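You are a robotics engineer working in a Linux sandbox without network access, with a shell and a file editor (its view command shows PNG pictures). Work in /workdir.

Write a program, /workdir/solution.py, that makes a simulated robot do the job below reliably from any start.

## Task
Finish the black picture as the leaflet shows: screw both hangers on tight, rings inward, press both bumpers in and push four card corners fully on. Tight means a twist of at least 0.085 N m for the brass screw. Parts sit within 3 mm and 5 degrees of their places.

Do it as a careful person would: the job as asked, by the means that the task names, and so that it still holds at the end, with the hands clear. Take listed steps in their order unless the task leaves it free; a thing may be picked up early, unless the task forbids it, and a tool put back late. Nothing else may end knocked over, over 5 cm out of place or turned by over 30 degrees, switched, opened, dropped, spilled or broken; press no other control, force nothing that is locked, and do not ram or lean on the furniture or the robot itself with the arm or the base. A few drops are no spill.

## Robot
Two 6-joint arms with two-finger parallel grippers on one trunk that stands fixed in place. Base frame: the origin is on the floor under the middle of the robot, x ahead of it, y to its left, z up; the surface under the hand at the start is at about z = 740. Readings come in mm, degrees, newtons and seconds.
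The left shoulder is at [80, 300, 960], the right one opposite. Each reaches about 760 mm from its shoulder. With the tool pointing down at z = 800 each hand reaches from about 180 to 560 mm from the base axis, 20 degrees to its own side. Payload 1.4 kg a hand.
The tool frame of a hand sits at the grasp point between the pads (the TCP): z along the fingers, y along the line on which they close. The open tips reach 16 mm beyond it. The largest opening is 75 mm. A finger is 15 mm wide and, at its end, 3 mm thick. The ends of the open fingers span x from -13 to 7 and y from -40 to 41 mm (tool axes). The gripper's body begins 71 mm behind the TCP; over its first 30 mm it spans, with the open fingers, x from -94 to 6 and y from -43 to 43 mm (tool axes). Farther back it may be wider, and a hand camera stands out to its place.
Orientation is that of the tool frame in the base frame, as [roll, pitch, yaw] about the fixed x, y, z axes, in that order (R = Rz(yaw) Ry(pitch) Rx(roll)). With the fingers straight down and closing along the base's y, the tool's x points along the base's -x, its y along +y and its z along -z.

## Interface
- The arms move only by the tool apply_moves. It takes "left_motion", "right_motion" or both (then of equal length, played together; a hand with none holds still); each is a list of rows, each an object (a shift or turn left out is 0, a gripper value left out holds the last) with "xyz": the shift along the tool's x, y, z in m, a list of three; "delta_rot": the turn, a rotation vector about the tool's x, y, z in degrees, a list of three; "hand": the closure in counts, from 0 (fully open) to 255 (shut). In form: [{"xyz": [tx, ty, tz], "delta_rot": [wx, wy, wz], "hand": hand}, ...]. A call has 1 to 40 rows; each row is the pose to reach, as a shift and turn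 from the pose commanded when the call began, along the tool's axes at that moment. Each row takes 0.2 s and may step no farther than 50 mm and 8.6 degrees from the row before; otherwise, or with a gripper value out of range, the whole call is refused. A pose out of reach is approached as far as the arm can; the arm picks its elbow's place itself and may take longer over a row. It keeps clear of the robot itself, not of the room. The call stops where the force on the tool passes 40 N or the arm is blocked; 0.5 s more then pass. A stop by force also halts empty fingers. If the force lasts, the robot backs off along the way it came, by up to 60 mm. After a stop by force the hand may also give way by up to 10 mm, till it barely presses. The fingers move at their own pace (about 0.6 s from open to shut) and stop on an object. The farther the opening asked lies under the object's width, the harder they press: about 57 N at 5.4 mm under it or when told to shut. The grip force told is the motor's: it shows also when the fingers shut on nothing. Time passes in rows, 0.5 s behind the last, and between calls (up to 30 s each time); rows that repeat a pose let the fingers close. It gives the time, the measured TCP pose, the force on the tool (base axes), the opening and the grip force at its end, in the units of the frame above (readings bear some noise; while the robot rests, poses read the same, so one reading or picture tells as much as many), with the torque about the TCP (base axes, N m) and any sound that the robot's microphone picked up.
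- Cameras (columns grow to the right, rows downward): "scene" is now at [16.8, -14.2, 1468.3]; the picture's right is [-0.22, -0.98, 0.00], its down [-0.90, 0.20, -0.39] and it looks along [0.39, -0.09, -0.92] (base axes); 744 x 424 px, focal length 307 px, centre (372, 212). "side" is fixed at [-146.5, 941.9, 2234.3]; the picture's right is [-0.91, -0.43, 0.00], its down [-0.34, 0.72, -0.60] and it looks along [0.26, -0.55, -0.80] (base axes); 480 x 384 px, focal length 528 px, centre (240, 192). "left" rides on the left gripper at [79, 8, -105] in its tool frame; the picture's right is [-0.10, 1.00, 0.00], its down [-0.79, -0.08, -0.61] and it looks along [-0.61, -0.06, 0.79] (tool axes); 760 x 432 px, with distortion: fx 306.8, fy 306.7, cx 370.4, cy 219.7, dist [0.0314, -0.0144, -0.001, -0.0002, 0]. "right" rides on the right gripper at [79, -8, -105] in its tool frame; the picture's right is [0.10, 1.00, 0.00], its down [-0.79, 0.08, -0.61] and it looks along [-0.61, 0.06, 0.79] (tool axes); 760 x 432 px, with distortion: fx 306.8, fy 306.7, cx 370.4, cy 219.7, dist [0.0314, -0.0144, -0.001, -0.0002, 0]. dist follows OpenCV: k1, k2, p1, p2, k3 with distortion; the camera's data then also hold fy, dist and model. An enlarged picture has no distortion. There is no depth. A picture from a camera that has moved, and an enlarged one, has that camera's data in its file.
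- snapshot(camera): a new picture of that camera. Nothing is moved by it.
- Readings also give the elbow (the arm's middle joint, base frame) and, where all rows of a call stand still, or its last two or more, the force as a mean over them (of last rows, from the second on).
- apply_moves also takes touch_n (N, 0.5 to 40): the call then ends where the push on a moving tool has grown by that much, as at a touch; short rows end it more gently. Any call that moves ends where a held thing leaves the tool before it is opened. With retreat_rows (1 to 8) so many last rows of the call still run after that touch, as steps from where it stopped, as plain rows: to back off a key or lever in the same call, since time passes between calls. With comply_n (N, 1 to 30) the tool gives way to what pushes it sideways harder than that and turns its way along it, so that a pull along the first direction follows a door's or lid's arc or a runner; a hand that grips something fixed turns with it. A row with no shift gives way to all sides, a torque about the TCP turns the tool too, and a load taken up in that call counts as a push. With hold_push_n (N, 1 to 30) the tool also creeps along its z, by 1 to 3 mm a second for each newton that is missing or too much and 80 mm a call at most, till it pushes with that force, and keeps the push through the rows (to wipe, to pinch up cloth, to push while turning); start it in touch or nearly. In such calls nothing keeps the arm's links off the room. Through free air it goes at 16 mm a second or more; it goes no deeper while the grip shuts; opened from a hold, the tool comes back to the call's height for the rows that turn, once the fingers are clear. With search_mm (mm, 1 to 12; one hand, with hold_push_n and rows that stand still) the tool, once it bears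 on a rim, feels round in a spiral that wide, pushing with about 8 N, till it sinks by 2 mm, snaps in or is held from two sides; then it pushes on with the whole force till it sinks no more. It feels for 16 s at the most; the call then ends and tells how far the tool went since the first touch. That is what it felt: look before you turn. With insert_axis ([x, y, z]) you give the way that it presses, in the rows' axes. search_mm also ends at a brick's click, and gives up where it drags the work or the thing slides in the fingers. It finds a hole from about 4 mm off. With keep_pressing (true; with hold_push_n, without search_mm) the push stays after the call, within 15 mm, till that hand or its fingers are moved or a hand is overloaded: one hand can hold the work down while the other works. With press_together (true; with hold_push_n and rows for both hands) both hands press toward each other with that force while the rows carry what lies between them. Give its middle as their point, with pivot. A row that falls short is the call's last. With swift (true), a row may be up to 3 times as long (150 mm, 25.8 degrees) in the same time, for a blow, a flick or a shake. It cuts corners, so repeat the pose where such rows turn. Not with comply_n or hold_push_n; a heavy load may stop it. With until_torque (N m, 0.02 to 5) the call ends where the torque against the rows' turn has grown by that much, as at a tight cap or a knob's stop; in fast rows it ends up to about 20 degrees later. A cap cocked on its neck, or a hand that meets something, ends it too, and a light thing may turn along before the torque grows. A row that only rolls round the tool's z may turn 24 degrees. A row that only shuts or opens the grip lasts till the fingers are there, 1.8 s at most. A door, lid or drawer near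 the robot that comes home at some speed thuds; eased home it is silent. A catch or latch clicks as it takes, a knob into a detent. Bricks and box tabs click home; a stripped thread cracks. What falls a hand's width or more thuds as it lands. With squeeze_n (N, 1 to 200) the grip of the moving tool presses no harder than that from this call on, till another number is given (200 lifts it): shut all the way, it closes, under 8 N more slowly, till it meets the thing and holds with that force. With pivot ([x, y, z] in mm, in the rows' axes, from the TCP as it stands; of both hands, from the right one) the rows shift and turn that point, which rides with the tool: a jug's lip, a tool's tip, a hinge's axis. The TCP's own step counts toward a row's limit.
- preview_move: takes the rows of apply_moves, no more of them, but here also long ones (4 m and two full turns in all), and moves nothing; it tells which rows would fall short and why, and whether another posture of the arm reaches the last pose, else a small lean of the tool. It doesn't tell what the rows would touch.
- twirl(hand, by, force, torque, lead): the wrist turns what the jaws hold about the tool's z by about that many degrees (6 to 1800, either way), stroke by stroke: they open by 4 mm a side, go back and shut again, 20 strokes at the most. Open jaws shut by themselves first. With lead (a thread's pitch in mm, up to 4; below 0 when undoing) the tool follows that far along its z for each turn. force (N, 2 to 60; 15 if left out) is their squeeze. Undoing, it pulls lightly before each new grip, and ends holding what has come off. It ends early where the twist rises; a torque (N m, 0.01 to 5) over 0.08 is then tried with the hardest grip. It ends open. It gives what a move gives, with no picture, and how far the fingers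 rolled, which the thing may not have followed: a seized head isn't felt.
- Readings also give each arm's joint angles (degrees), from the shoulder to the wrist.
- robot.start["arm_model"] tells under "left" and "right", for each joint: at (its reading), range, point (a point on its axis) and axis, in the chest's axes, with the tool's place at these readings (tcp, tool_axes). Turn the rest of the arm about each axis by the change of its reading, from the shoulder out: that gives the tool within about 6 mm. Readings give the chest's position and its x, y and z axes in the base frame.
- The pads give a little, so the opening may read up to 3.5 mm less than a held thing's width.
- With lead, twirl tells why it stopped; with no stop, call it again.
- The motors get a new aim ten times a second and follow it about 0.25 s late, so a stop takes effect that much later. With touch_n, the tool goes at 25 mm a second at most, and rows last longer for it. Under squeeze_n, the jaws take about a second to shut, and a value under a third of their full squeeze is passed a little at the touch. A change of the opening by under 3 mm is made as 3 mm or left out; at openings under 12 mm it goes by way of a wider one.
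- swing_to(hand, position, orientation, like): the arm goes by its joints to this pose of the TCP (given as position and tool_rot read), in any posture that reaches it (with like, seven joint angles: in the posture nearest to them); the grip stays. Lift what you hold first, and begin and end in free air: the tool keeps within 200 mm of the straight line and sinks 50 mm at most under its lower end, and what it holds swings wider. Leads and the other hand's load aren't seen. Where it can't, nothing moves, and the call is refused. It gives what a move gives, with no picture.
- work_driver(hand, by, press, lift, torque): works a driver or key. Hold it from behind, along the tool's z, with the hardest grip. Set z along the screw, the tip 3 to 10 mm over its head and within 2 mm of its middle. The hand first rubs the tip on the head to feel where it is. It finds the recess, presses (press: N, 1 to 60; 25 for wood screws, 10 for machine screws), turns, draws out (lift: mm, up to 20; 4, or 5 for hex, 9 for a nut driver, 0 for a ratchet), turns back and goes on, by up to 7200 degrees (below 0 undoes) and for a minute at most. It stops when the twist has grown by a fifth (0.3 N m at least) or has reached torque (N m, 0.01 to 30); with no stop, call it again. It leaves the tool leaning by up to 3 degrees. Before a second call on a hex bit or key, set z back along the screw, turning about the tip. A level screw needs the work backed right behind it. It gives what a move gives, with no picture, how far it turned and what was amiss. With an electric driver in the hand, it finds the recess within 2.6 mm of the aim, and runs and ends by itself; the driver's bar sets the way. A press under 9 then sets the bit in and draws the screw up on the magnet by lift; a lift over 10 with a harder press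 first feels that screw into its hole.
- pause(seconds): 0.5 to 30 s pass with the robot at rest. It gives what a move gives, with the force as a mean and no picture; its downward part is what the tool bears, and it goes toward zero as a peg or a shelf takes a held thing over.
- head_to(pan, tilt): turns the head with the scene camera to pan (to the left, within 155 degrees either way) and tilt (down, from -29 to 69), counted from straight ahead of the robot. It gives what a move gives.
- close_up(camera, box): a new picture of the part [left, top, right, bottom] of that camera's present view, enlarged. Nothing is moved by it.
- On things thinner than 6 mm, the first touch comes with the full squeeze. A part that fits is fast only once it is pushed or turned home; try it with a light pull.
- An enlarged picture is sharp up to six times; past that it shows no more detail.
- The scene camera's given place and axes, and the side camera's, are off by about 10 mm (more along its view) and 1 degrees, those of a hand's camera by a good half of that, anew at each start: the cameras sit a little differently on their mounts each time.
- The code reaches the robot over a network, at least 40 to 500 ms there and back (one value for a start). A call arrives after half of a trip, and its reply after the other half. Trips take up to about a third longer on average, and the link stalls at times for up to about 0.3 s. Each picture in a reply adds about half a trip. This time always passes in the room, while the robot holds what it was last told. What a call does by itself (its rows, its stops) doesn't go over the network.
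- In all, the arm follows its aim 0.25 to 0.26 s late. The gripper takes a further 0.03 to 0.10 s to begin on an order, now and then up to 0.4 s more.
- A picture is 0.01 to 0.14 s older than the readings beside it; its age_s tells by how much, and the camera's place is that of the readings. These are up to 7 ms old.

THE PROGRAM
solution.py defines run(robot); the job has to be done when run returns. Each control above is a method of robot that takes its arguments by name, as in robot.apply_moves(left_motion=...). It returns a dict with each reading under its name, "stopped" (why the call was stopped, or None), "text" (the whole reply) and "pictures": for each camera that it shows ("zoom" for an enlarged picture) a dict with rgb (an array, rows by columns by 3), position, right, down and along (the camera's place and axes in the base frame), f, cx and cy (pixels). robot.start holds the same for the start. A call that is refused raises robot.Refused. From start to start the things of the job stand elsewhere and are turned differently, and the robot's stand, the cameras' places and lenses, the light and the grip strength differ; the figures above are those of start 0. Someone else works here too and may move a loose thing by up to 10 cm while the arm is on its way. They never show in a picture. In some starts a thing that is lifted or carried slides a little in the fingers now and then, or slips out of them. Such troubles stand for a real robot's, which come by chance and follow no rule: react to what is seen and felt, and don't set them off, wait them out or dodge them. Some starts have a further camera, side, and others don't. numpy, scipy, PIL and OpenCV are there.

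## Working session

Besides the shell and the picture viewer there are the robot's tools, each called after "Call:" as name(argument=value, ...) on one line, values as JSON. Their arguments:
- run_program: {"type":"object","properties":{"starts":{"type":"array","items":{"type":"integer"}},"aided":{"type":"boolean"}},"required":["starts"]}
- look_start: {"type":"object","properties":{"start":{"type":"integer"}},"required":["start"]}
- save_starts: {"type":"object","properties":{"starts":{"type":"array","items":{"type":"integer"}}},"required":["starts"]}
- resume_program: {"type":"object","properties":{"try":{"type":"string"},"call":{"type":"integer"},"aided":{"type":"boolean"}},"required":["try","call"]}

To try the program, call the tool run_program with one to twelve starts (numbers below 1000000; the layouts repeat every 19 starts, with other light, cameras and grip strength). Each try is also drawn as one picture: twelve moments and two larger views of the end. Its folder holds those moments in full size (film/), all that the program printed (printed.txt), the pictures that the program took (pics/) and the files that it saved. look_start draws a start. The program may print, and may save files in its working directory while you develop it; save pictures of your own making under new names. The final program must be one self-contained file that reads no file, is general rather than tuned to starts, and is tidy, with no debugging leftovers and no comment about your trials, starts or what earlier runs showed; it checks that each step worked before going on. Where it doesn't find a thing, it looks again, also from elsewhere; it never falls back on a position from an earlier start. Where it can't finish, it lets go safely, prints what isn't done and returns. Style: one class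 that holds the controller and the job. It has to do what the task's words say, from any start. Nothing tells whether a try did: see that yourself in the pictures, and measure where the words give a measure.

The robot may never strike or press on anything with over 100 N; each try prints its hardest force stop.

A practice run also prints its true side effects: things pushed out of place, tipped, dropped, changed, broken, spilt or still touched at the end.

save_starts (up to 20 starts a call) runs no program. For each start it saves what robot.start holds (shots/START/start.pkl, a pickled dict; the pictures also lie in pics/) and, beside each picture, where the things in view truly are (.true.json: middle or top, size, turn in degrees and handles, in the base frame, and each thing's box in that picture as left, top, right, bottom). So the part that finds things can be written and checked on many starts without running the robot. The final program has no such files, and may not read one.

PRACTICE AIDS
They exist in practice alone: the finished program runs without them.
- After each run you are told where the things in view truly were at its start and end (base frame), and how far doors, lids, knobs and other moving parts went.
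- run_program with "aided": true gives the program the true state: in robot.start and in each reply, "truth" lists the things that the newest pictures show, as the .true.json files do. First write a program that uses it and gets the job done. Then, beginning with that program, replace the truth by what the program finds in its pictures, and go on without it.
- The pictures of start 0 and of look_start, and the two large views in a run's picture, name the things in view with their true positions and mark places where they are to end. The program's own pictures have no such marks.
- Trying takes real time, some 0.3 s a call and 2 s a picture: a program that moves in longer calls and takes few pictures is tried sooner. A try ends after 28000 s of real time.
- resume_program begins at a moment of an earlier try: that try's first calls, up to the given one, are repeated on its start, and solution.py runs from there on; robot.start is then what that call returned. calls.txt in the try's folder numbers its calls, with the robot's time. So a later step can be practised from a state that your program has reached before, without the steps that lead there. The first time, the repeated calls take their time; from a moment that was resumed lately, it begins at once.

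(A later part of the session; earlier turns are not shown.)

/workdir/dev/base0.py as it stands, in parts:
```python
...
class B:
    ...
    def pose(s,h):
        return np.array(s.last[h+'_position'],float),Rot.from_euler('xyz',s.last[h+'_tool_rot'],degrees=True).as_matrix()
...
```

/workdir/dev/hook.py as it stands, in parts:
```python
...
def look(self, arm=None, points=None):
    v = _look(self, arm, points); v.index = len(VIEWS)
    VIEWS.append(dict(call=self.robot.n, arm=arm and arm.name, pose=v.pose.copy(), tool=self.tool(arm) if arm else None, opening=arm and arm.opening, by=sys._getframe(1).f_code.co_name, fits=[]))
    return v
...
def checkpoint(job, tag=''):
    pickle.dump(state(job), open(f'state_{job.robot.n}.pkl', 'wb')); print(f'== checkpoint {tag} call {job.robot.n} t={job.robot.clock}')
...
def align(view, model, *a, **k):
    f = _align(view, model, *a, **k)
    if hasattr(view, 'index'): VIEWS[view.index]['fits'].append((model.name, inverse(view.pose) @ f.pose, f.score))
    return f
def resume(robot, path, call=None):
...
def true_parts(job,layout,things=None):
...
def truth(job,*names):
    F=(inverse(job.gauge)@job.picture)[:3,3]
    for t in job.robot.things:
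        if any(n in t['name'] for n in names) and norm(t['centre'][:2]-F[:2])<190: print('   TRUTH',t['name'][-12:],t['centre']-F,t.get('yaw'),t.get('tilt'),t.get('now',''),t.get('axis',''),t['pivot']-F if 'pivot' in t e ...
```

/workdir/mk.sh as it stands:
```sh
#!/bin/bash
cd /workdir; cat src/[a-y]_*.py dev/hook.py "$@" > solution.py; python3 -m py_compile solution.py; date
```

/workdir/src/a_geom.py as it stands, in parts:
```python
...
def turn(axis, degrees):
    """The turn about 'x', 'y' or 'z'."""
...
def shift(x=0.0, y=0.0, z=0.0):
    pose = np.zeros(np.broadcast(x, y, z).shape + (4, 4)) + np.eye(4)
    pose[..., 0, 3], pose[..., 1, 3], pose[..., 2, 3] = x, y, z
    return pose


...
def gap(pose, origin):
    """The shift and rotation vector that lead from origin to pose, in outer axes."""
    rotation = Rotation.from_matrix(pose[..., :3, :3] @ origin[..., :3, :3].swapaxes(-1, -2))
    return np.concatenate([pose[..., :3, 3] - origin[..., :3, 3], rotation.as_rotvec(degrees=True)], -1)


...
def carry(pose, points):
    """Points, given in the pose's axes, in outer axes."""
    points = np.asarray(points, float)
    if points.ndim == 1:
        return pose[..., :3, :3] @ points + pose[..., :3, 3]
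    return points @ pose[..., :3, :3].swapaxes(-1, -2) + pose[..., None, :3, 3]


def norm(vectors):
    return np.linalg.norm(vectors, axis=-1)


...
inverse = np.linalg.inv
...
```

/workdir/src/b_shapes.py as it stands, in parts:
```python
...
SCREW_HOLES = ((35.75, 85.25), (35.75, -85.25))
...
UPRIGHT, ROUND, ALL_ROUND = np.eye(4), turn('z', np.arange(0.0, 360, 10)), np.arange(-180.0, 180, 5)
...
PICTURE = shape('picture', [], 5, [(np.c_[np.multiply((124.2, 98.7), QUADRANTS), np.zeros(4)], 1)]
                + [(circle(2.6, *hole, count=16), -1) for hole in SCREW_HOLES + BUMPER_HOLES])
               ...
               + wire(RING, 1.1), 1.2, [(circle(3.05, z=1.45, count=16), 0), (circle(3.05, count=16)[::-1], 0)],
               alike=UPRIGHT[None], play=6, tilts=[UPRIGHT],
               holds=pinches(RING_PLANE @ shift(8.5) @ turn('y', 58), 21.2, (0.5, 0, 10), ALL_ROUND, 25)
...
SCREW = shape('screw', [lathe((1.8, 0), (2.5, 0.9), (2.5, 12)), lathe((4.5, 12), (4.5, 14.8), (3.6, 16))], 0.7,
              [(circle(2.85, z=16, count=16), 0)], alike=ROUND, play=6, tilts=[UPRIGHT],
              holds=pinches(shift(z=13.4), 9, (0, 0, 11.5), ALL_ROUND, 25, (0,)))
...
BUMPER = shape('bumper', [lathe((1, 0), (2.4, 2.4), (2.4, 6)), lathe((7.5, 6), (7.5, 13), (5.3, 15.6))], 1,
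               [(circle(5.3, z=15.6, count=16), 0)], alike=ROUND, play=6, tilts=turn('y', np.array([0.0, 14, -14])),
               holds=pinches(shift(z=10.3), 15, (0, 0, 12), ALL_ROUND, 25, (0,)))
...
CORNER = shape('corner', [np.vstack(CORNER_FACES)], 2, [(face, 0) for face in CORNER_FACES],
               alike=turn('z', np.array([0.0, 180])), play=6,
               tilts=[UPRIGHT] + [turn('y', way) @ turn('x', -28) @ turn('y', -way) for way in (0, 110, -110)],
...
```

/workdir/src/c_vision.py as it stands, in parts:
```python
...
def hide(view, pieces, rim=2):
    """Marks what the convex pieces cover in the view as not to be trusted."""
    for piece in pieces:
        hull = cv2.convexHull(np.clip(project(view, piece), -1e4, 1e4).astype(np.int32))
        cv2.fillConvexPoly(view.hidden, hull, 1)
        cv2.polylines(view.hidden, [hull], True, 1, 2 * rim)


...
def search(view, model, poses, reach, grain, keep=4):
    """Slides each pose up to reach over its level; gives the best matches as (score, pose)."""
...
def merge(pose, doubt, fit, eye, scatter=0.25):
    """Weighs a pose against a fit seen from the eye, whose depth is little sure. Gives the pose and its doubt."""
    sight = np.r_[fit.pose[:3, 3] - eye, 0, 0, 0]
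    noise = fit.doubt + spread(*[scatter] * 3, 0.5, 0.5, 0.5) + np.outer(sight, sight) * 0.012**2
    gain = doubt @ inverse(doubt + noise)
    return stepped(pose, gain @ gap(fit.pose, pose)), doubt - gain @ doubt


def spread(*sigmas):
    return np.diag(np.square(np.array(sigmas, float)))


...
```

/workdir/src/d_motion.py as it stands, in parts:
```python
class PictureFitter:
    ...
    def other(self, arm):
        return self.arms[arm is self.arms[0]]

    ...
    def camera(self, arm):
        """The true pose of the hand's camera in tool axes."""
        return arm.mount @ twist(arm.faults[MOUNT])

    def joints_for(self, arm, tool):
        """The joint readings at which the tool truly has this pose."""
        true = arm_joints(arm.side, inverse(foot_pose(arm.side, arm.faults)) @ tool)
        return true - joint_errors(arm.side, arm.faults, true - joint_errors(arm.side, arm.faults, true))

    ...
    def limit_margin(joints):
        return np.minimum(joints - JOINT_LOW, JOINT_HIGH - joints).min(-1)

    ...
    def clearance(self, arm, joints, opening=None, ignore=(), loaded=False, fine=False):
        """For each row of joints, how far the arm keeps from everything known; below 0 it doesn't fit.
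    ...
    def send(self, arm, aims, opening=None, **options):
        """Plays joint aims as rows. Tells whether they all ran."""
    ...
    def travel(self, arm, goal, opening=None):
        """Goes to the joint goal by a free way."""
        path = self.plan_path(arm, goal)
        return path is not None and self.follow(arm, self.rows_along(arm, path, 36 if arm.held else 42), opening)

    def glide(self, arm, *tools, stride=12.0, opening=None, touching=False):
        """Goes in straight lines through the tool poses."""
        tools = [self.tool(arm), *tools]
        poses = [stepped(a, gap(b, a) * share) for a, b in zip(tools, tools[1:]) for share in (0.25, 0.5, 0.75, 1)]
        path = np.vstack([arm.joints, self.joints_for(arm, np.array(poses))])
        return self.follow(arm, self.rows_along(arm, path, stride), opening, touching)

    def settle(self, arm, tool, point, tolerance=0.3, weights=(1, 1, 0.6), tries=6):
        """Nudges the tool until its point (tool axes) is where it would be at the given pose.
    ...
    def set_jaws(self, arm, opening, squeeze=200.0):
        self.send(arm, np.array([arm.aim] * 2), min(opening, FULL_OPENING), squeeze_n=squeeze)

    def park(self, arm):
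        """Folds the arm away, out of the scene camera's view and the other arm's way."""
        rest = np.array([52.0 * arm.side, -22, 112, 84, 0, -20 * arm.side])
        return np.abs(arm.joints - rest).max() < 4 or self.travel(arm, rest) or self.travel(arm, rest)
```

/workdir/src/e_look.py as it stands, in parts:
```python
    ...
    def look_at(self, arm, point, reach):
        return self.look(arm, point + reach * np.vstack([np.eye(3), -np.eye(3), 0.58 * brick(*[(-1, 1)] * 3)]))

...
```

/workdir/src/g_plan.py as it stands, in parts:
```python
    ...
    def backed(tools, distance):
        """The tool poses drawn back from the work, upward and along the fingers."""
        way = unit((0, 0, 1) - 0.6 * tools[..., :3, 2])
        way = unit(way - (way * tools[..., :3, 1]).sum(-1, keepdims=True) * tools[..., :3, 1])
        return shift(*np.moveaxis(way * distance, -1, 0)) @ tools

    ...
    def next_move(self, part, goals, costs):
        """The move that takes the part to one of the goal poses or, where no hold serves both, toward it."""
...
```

```bash
cd /workdir && cat > src/h_handle.py <<'E'
    # ------------------------------------------------------------ measuring

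    def mask_parts(self, view, but=None):
        """Hides the known parts in the view, all but one."""
        for part in self.parts:
            poses = [self.tool(arm) @ arm.grip for arm in self.arms if arm.held is part] + [part.pose]
            if part is not but and poses[0] is not None and carry(inverse(view.pose), poses[0][:3, 3])[2] > 70:
                hide(view, [carry(poses[0], piece) for piece in part.model.pieces], 2 + int(view.focal[0] / 400))
        return view

    @staticmethod
    def reaches(view, model, pose):
        grain = norm(pose[:3, 3] - view.pose[:3, 3]) / view.focal[0]
        return np.maximum(np.array([1.2, 0.7, 0.35, 0.2]) * model.pitch**0.5 / grain, 2)

    def refit(self, view, model, pose, reach, doubt, turns=(0.0,)):
        """Finds a resting part again within reach of the pose. Gives the fit."""
        middle = carry(pose, model.middle)
        poses = shift(*middle) @ turn('z', np.array(turns)) @ shift(*-middle) @ pose
        starts = [start for _, start in search(view, model, poses, reach, model.pitch / 3, 3)]
        return max((align(view, model, start, doubt, self.reaches(view, model, pose)) for start in [pose] + starts),
                   key=lambda fit: fit.score * min(1, 0.5 + fit.seen))

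    def see_part(self, arm, part, pose, reach, doubt):
        """Looks closely for the part near the pose. Gives the fit."""
        model = part.model
        view = self.mask_parts(self.look_at(arm, carry(pose, model.middle), model.radius + reach), part)
        round_on_end = len(model.alike) > 4 and abs(pose[2, 2]) > 0.95
        fit = self.refit(view, model, pose, reach, doubt, (0.0,) if round_on_end else np.arange(-2, 3) * min(reach, 8))
        fit.eye = view.pose[:3, 3]
        print('   see', part.name, gap(fit.pose, pose), round(fit.score, 2), round(fit.seen, 2), 'v', view.index)  # DEV
        return fit

    def see_picture(self, arm, hole=None):
        """The picture's pose as this arm finds it from where it is, surest round the hole."""
        view = self.mask_parts(self.look(arm))
        fit = align(view, PICTURE, self.picture, spread(2, 2, 0.6, 0.15, 0.15, 0.7), (9, 5, 3, 2))
        print('   picture', gap(fit.pose, self.picture), round(fit.score, 2), round(fit.seen, 2), 'v', view.index)  # DEV
        self.require(fit.score > 0.5, 'the picture is not where it was')
        if hole is not None:
            view = self.mask_parts(self.look_at(arm, carry(fit.pose, (*hole, 0)), 18))
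            wide = fit  # DEV
            fit = align(view, PICTURE, fit.pose, fit.doubt + spread(0.5, 0.5, 0.1, 0.05, 0.05, 0.1), (14, 7, 3, 2))
            print('   hole', gap(fit.pose @ shift(*hole), wide.pose @ shift(*hole)), round(fit.score, 2), round(fit.seen, 2))  # DEV
        return fit.pose

    def holding(self, arm):
        return -4.5 < arm.opening - arm.hold.width < 3

    def see_held(self, arm):
        """Measures how the part sits in the fingers."""
        self.require(self.holding(arm), f'the {arm.held.model.name} is not in the hand')
        model, grip = arm.held.model, arm.grip
        view = self.look_at(arm, carry(self.tool(arm) @ grip, model.middle), model.radius + 6)
        view.pose = self.camera(arm)
        reaches, wobble = self.reaches(view, model, grip), model.wobble
        doubt = spread(0.6, 0.5, 0.6, wobble, wobble, 1)
        fit = align(view, model, grip, doubt, reaches)
        pitches = np.arange(-12.0, 13, 4) if fit.score > 0.7 else np.arange(-48.0, 49, 4)
        starts = search(view, model, shift(z=10) @ turn('y', pitches) @ shift(z=-10) @ grip, 9, model.pitch / 3, 3)
        firm = fit  # DEV
        for _, start in starts:
            slid = align(view, model, start, spread(1.5, 0.5, 1.5, 1.5, 5, 1.5), reaches)
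            if slid.score * min(1, slid.seen / max(fit.seen, 0.3)) > fit.score + 0.12:
                fit, doubt = slid, spread(3, 0.5, 3, 2, 15, 2)
        print('   held', gap(fit.pose, grip), round(firm.score, 2), 'SLID' * (fit is not firm), round(fit.score, 2), round(fit.seen, 2), arm.opening, 'v', view.index)  # DEV
        self.require(fit.score > 0.3, f'the {model.name} is not seen in the hand')
        arm.grip, _ = merge(grip, doubt, fit, view.pose[:3, 3], 0.05)

    # ------------------------------------------------------------ picking up and putting down

    @staticmethod
    def require(condition, trouble):
        if not condition:
            raise RuntimeError(trouble)

    @staticmethod
    def tool_for(model, pose, grip, near):
        """The tool pose, nearest to the given one, that has a part at this pose in this grip."""
        tools = pose @ (turn('z', np.arange(0, 360, 0.5)) if len(model.alike) > 4 else model.alike) @ inverse(grip)
        return tools[norm(gap(tools, near)[:, 3:]).argmin()]

    def approach(self, arm, tools, opening=None):
        """Travels to the first of the tool poses that is free."""
        self.require(self.park(self.other(arm)), 'the other arm is in the way')
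        for joints in self.joints_for(arm, np.array(tools)):
            if self.limit_margin(joints) > 1.5 and self.clearance(arm, joints, opening)[0] > 1:
                if self.travel(arm, joints, opening):
                    return
                self.require(not arm.held or self.holding(arm), 'the load has left the hand')
        self.require(False, 'there is no free way')

    def pick(self, arm, part, hold, tool):
        """Takes the part with the hold, at about this tool pose, placing it anew from three views on the way."""
        model, opening = part.model, hold.width + 2 * part.model.play
        self.approach(arm, [tool @ shift(-25, 0, -70), shift(z=45) @ self.backed(tool, 25),
                            self.backed(tool, 45), self.backed(tool, 25)], max(opening, 40))
        doubt = spread(6, 6, 2, 0.7, 0.7, 10)
        for distance, reach in ((12, 12), (0, 4), (0, 2)):
            fit = self.see_part(arm, part, part.pose, reach, spread(4, 4, 2, 0.7, 0.7, 8))
            if fit.score < (0.45 if reach > 2 else 0.3):
                part.hint, part.pose = part.pose[:3, 3], None
                self.require(False, f'the {model.name} is not where it was')
            part.pose, doubt = merge(part.pose, doubt + spread(0.2, 0.2, 0.2, 0.1, 0.1, 0.1), fit, fit.eye, 0.1)
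            tool = self.tool_for(model, part.pose, hold.grip, tool)
            self.require(self.limit_margin(self.joints_for(arm, tool)) > 0.7, f'the {model.name} is out of reach')
            if distance:
                self.glide(arm, self.backed(tool, 25), self.backed(tool, distance), stride=16, opening=opening)
            elif reach > 2:
                self.glide(arm, tool, stride=8)
        n = self.robot.n  # DEV
        error = self.settle(arm, tool, (0, 0, 11), 0.8, (1, 0.7, 1), 12)
        print('   settled', round(error, 2), self.robot.n - n)  # DEV
        self.require(error < 2, f'the fingers do not get to the {model.name}')
        self.set_jaws(arm, 0, hold.squeeze)
        arm.held, arm.hold, arm.grip = part, hold, inverse(self.tool(arm)) @ tool @ hold.grip
        arm.grip = shift(y=-carry(arm.grip @ inverse(hold.grip), (0, 0, 10))[1]) @ arm.grip
        print('   width', arm.opening, self.reply[arm.name + '_grasp_force'], gap(arm.grip, hold.grip))  # DEV
        self.require(self.holding(arm), f'the fingers missed the {model.name}')
        self.glide(arm, self.backed(tool, 25))
        self.see_held(arm)

    def hover(self, move, point=None):
        """Carries the part to just over where the move puts it."""
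        arm = move.arm
        tool = self.tool_for(arm.held.model, move.poses[1], arm.grip, move.tools[1])
        self.approach(arm, [self.backed(tool, 25), self.backed(tool, 35), self.backed(move.tools[1], 25)])
        self.see_held(arm)

    def lower(self, arm, pose, depth, tolerance):
        """Centres the held part just over the pose, then aims it that much deeper. Gives the height reached."""
        tool, point = self.tool_for(arm.held.model, pose, arm.grip, self.tool(arm)), arm.grip[:3, 3]
        self.require(self.limit_margin(self.joints_for(arm, tool)) > 0.7, 'the place is out of reach')
        self.glide(arm, shift(z=6) @ tool, shift(z=2) @ tool)
        n = self.robot.n  # DEV
        error = self.settle(arm, shift(z=1.5) @ tool, point, tolerance, (1, 1, 0.35), 14)
        self.glide(arm, shift(z=-depth) @ tool, stride=3, touching=True)
        print('   lowered', round(error, 2), self.robot.n - n, gap(self.tool(arm) @ arm.grip, tool @ arm.grip))  # DEV
        return carry(self.tool(arm), point)[2] - pose[2, 3]

    def let_go(self, arm, pose):
        """Eases off, opens the fingers and draws them back. The part is then taken to have the pose."""
        part, tool = arm.held, self.tool(arm)
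        arm.held, arm.weight, part.pose, part.hint = None, 0.0, pose, tool[:3, 3]
        self.send(arm, np.array([arm.joints]))
        arm.slack = np.zeros(6)
        self.set_jaws(arm, arm.hold.width + 2 * part.model.play)
        self.glide(arm, self.backed(tool, 28), stride=16)

    def bring(self, part, goals, costs=(0,)):
        """Takes the part in a hold that serves one of the goals (picture axes), if need be by way of the picture's back."""
        while True:
            move = self.next_move(part, self.picture @ np.array(goals), costs)
            self.require(move.merit > 0 and part.relays < 4, f'no hold gets the {part.model.name} to its place')
            print('move', part.name, move.arm.name, move.hold.width, move.hold.pitch, round(move.merit, 2), 'relay' * (move.rest is not None), '#', self.robot.n, self.robot.clock)  # DEV
            self.pick(move.arm, part, move.hold, move.tools[0])
            if move.rest is None:
                return move
            self.hover(move)
            self.lower(move.arm, move.poses[1], 0.3, 1.2)
            self.let_go(move.arm, move.rest)
            part.relays += 1

E
python3 - <<'E'
s=open('/workdir/src/b_shapes.py').read()
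s=s.replace("alike=UPRIGHT[None], play=6,","alike=UPRIGHT[None], play=6, wobble=2,")
s=s.replace("alike=ROUND, play=6, tilts=[UPRIGHT]","alike=ROUND, play=6, wobble=4, tilts=[UPRIGHT]")
s=s.replace("alike=ROUND, play=6, tilts=turn","alike=ROUND, play=6, wobble=2,\n               tilts=turn")
s=s.replace("alike=turn('z', np.array([0.0, 180])), play=6,","alike=turn('z', np.array([0.0, 180])), play=6, wobble=0.4,")
open('/workdir/src/b_shapes.py','w').write(s)
E
cat > dev/e22.py <<'E'
ON_PLANE=spread(2,2,.1,.3,.3,5)
def experiment(robot):
    job=resume(robot,'013_start0/state_33.pkl');P=true_parts(job,0)
    for hole,part,screw in zip(SCREW_HOLES,(P['hanger 0'],P['hanger 1']),(P['screw 0'],P['screw 1'])):
        seat=shift(*hole)@turn('z',-90*np.sign(hole[1]))
        move=job.bring(part,[seat]);arm=move.arm;job.hover(move)
        L=job.see_picture(arm,hole)
        print(job.lower(arm,L@seat,.8,.3));truth(job,'hanger')
        f=job.see_part(arm,part,L@seat,2,ON_PLANE)
        job.let_go(arm,L@seat);truth(job,'hanger')
        f=job.see_part(arm,part,L@seat,4,ON_PLANE);part.local=inverse(L)@f.pose;part.pose=job.picture@part.local
        checkpoint(job)
        move=job.bring(screw,[shift(*hole,-1)]);arm=move.arm;job.hover(move)
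        L=job.see_picture(arm);f=job.see_part(arm,part,L@part.local,3,ON_PLANE)
        L=shift(*(f.pose-L@part.local)[:3,3])@L
        G=L@shift(*(part.local[:2,3]+hole)/2,1.5)
        print(job.lower(arm,G,4.5,.35)+1.5);truth(job,'hanger','screw');job.look_at(arm,G[:3,3],20)
        job.let_go(arm,job.picture@shift(*hole,-1));truth(job,'hanger','screw')
        job.see_part(arm,screw,L@shift(*hole,-1),3,spread(1,1,.5,3,3,1));job.see_part(arm,part,L@seat,3,ON_PLANE)
        checkpoint(job)
E
./mk.sh dev/x.py dev/e22.py
```

```text
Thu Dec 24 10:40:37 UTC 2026
```

Call:
resume_program(try="013_start0", call=33, aided=true)

```text
start 0: the program ran to its end; ended at 229 s after 145 calls; force stops 0; side effects: none; picture: runs/028_start0/film.png
truly, at the start (base frame, mm): corner protector middle [275.0, 308.0, 754.0], turned 175.0 degrees; corner protector middle [267.0, 208.0, 754.0], turned 175.0 degrees; corner protector middle [382.0, 199.0, 754.0], turned 175.0 degrees; corner protector middle [391.0, 298.0, 754.0], turned 175.0 degrees; strap hanger middle [227.0, -336.0, 762.0], turned 23.0 degrees; strap hanger middle [274.0, -434.0, 762.0], turned 14.0 degrees; brass screw middle [311.0, -306.0, 759.0], turned 37.0 degrees; wall bumper middle [441.0, -325.0, 759.0], turned -62.0 degrees; brass screw middle [408.0, -333.0, 759.0], turned 83.0 degrees; wall bumper middle [249.0, -518.0, 748.0], turned -101.0 degrees; electric cross screwdriver middle [430.0, -410.0, 910.0], turned -90.0 degrees; way bar (green end pushed in: it drives in; red: o middle [425.0, -410.0, 859.0], slid to 5.0 (shut -5.0, open 5.0); black picture frame middle [350.0, -66.0, 813.0], turned -90.0 degrees; corner board middle [329.0, 253.0, 745.0], turned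 -95.0 degrees; electric cross screwdriver shaft middle [430.0, -411.0, 806.0], turned to -0.0 degrees (shut 0.0, open 360.0); picture cradle middle [350.0, -66.0, 777.0], turned -90.0 degrees
truly, at the end (base frame, mm): corner protector middle [275.0, 308.0, 754.0], turned 175.0 degrees; corner protector middle [267.0, 208.0, 754.0], turned 175.0 degrees; corner protector middle [382.0, 199.0, 754.0], turned 175.0 degrees; corner protector middle [391.0, 298.0, 754.0], turned 175.0 degrees; strap hanger middle [382.0, 10.0, 835.0], turned -101.0 degrees; strap hanger middle [383.0, -142.0, 835.0], turned 96.0 degrees; brass screw middle [385.0, -151.0, 831.0], turned -99.0 degrees; black picture frame middle [350.0, -66.0, 813.0], turned -90.0 degrees; picture cradle middle [349.0, -66.0, 777.0], turned -90.0 degrees; way bar (green end pushed in: it drives in; red: o middle [424.0, -410.0, 859.0], slid to 5.0 (shut -5.0, open 5.0); hanger board middle [345.0, -381.0, 748.0], turned -90.0 degrees; electric cross screwdriver middle [429.0, -410.0, 910.0], turned -90.0 degrees; tool block middle [430.0, -411.0, 786.0], turned -90.0 degrees; hanger leaflet middle [669.0, -67.0, 873.0], turned -100.0 degrees; corner board middle [329.0, 253.0, 745.0], turned -95.0 degrees
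truly, parts that move: way bar (green end pushed in: it drives in; red: o slides from -5 (shut) to 5 (open) mm: 5 at the start, 5 to 5 on the way, 5 at the end; electric cross screwdriver shaft turns from 0 (shut) to 360 (open) degrees: -0 at the start, -0 to -0 on the way, -0 at the end
```

```bash
cd /workdir; cat runs/028_start0/out.txt
```

```text
move hanger 0 right 21.2 20.0 1.14 relay # 34 57.7
   see hanger 0 [ 2.08 -1.44  1.6   0.1  -0.12  0.36] 0.63 1.0 v 0
   see hanger 0 [ 0.7   0.11  1.22  0.24  0.18 -0.18] 0.67 1.0 v 1
   see hanger 0 [ 0.27 -0.16 -0.73  0.06 -0.09  0.16] 0.67 1.0 v 2
   settled 0.72 3
   width 21.9 22.3 [ 0.22  0.07  1.07 -0.36  0.29 -0.09]
   held [ 0.24 -0.16 -0.4   0.12  1.99 -0.07] 0.72  0.72 0.91 21.9 v 3
   held [-0.43  0.06  0.27 -0.09  0.19 -0.22] 0.73  0.73 0.94 21.9 v 4
   lowered 0.36 4 [ 1.16  1.58  1.64  0.18 -0.42 -0.04]
move hanger 0 right 21.2 10.0 1.2  # 56 86.5
   see hanger 0 [ 1.15  2.07  1.02 -0.18 -0.16  0.12] 0.59 1.0 v 5
   see hanger 0 [ 1.22 -0.39  1.66  0.32  0.16 -0.91] 0.61 1.0 v 6
   see hanger 0 [ 0.71 -0.07  0.64  0.26 -0.04 -0.62] 0.63 1.0 v 7
   settled 0.79 1
   width 21.9 22.3 [ 0.51  0.    0.95 -0.18  0.48  0.15]
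   held [-0.68 -0.1  -0.69  0.2  -0.49 -0.02] 0.61  0.61 0.92 21.9 v 8
   held [ 0.06  0.11 -0.04 -0.42  0.01 -0.26] 0.66  0.66 0.93 21.9 v 9
   picture [-1.24  0.27  0.7   0.01 -0.01 -0.13] 0.87 0.42 v 10
   hole [ 0.01 -0.02  0.02  0.01 -0.   -0.01] 0.59 0.09
   lowered 0.3 3 [ 0.43 -0.26  1.02 -0.13 -0.1   0.26]
1.0155497738381882
   TRUTH strap hanger [34. 77. 12.] -90.0 1   
   see hanger 0 [-0.57  0.47  0.02  0.27 -0.02  1.  ] 0.57 0.91 v 12
   TRUTH strap hanger [34. 76. 11.] -90.0 0   
   see hanger 0 [-0.93  1.01  0.01  0.12  0.06  1.16] 0.51 1.0 v 13
== checkpoint  call 79 t=114.5
move screw 0 right 9 -15.0 1.24  # 79 114.5
   see screw 0 [ 0.87 -0.87  1.18 -0.02 -0.38  0.38] 0.88 1.0 v 14
   see screw 0 [ 0.17  0.15  0.61  0.43 -0.14 -1.06] 0.73 1.0 v 15
   see screw 0 [ 0.37 -0.47 -0.46  0.15 -0.11  1.08] 0.74 1.0 v 16
   settled 0.62 0
   width 7.9 23.4 [ 0.37 -0.07 -0.43  0.35 -0.12  0.23]
   held [-0.39 -0.35 -0.09  1.39  0.17 -0.09] 0.74  0.74 0.74 7.9 v 17
   held [-0.04 -0.05 -0.03  0.27 -0.13 -0.02] 0.78  0.78 0.74 7.9 v 18
   picture [-1.7   1.13  0.61  0.03  0.07  0.07] 0.87 0.31 v 19
   see hanger 0 [-0.25 -0.2   0.   -0.01  0.08 -0.66] 0.5 1.0 v 20
   lowered 0.13 7 [ 0.13 -0.53 -1.7  -0.08 -0.09 -0.09]
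-0.19700870105782542
   TRUTH strap hanger [32. 76. 11.] -96.0 0   
   TRUTH brass screw [34. 86.  7.] 68.0 0   
   TRUTH strap hanger [32. 76. 11.] -96.0 0   
   TRUTH brass screw [34. 86.  7.] 67.0 0   
   see screw 0 [-0.52  0.71  0.15  0.81  0.38  0.  ] 0.85 0.59 v 22
   see hanger 0 [-1.22  0.99 -0.    0.03  0.02 -6.13] 0.45 0.79 v 23
== checkpoint  call 106 t=144.1
move hanger 1 right 21.2 -35.0 0.78  # 106 144.1
   see hanger 1 [ 2.24 -1.26  1.63 -0.26 -0.41 -0.74] 0.7 1.0 v 24
   see hanger 1 [ 1.58  0.35  0.07 -0.12 -0.31  0.92] 0.58 1.0 v 25
   see hanger 1 [ 1.13  0.42 -0.81 -0.37  0.12 -0.76] 0.62 1.0 v 26
   settled 0.14 1
   width 21.9 22.5 [ 0.63  0.14 -0.89  0.32  0.37  0.34]
   held [-0.57 -0.07 -0.2   0.02  1.68  0.14] 0.57  0.57 0.89 21.9 v 27
   held [-0.07 -0.11  0.21 -0.5   0.31 -0.36] 0.58  0.58 0.9 21.9 v 28
   picture [-1.79  0.23  0.46 -0.01  0.02  0.29] 0.76 0.81 v 29
   hole [-0.01 -0.16 -0.02  0.    0.   -0.01] 0.22 0.13
   lowered 0.81 15 [-0.07 -0.53  1.03 -0.05  0.1  -0.17]
1.034330784430722
   TRUTH strap hanger [32. 76. 11.] -96.0 0   
   TRUTH strap hanger [ 34. -75.  12.] 90.0 1   
   see hanger 1 [-0.74  3.01  0.03  0.19 -0.02  0.33] 0.53 0.8 v 31
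   TRUTH strap hanger [32. 76. 11.] -96.0 0   
   TRUTH strap hanger [ 34. -75.  11.] 90.0 0   
   see hanger 1 [-1.01 -0.07 -0.01 -0.03 -0.05 -0.75] 0.59 1.0 v 32
== checkpoint  call 141 t=185.4
move screw 1 right 9 30.0 1.13  # 141 185.4
   see screw 1 [-0.11  0.35  1.28 -0.25  0.04 -0.11] 0.75 1.0 v 33
   see screw 1 [ 1.09 -0.5   2.26 -0.09 -0.2  -0.21] 0.88 1.0 v 34
   see screw 1 [ 0.28 -0.14  2.36 -0.27 -0.08  1.03] 0.82 1.0 v 35
   settled 0.8 2
   width 7.8 31.9 [ 0.34  0.11 -0.95 -0.38 -1.03 -0.21]
   held [-0.01  0.07 -0.09  0.96  0.87 -0.01] 0.63  0.63 0.61 7.8 v 36
   held [-0.01 -0.04 -0.15  0.13 -0.22 -0.03] 0.63  0.63 0.62 7.8 v 37
   picture [ 1.45 -2.22 -0.42 -0.01 -0.03  0.39] 0.81 0.4 v 38
   see hanger 1 [-1.16  0.17  0.01 -0.18  0.01  0.21] 0.61 0.83 v 39
   lowered 1.23 15 [-0.19  1.27 -3.96  0.17 -0.03  0.1 ]
-2.4569334934976723
   TRUTH strap hanger [32. 76. 11.] -101.0 0   
   TRUTH strap hanger [ 33. -76.  11.] 96.0 0   
   TRUTH brass screw [ 35. -85.   7.] -99.0 0   
   TRUTH strap hanger [32. 76. 11.] -101.0 0   
   TRUTH strap hanger [ 33. -76.  11.] 96.0 0   
   TRUTH brass screw [ 35. -85.   7.] -99.0 0   
   see screw 1 [ 1.8   2.71 -0.    0.34 -0.15 -0.01] 0.42 0.21 v 41
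   see hanger 1 [-0.66 -0.79  0.01 -0.18  0.05  5.4 ] 0.57 0.87 v 42
== checkpoint  call 178 t=228.3
wall 287.898943901062 cpu 5.079413782 views 43
```

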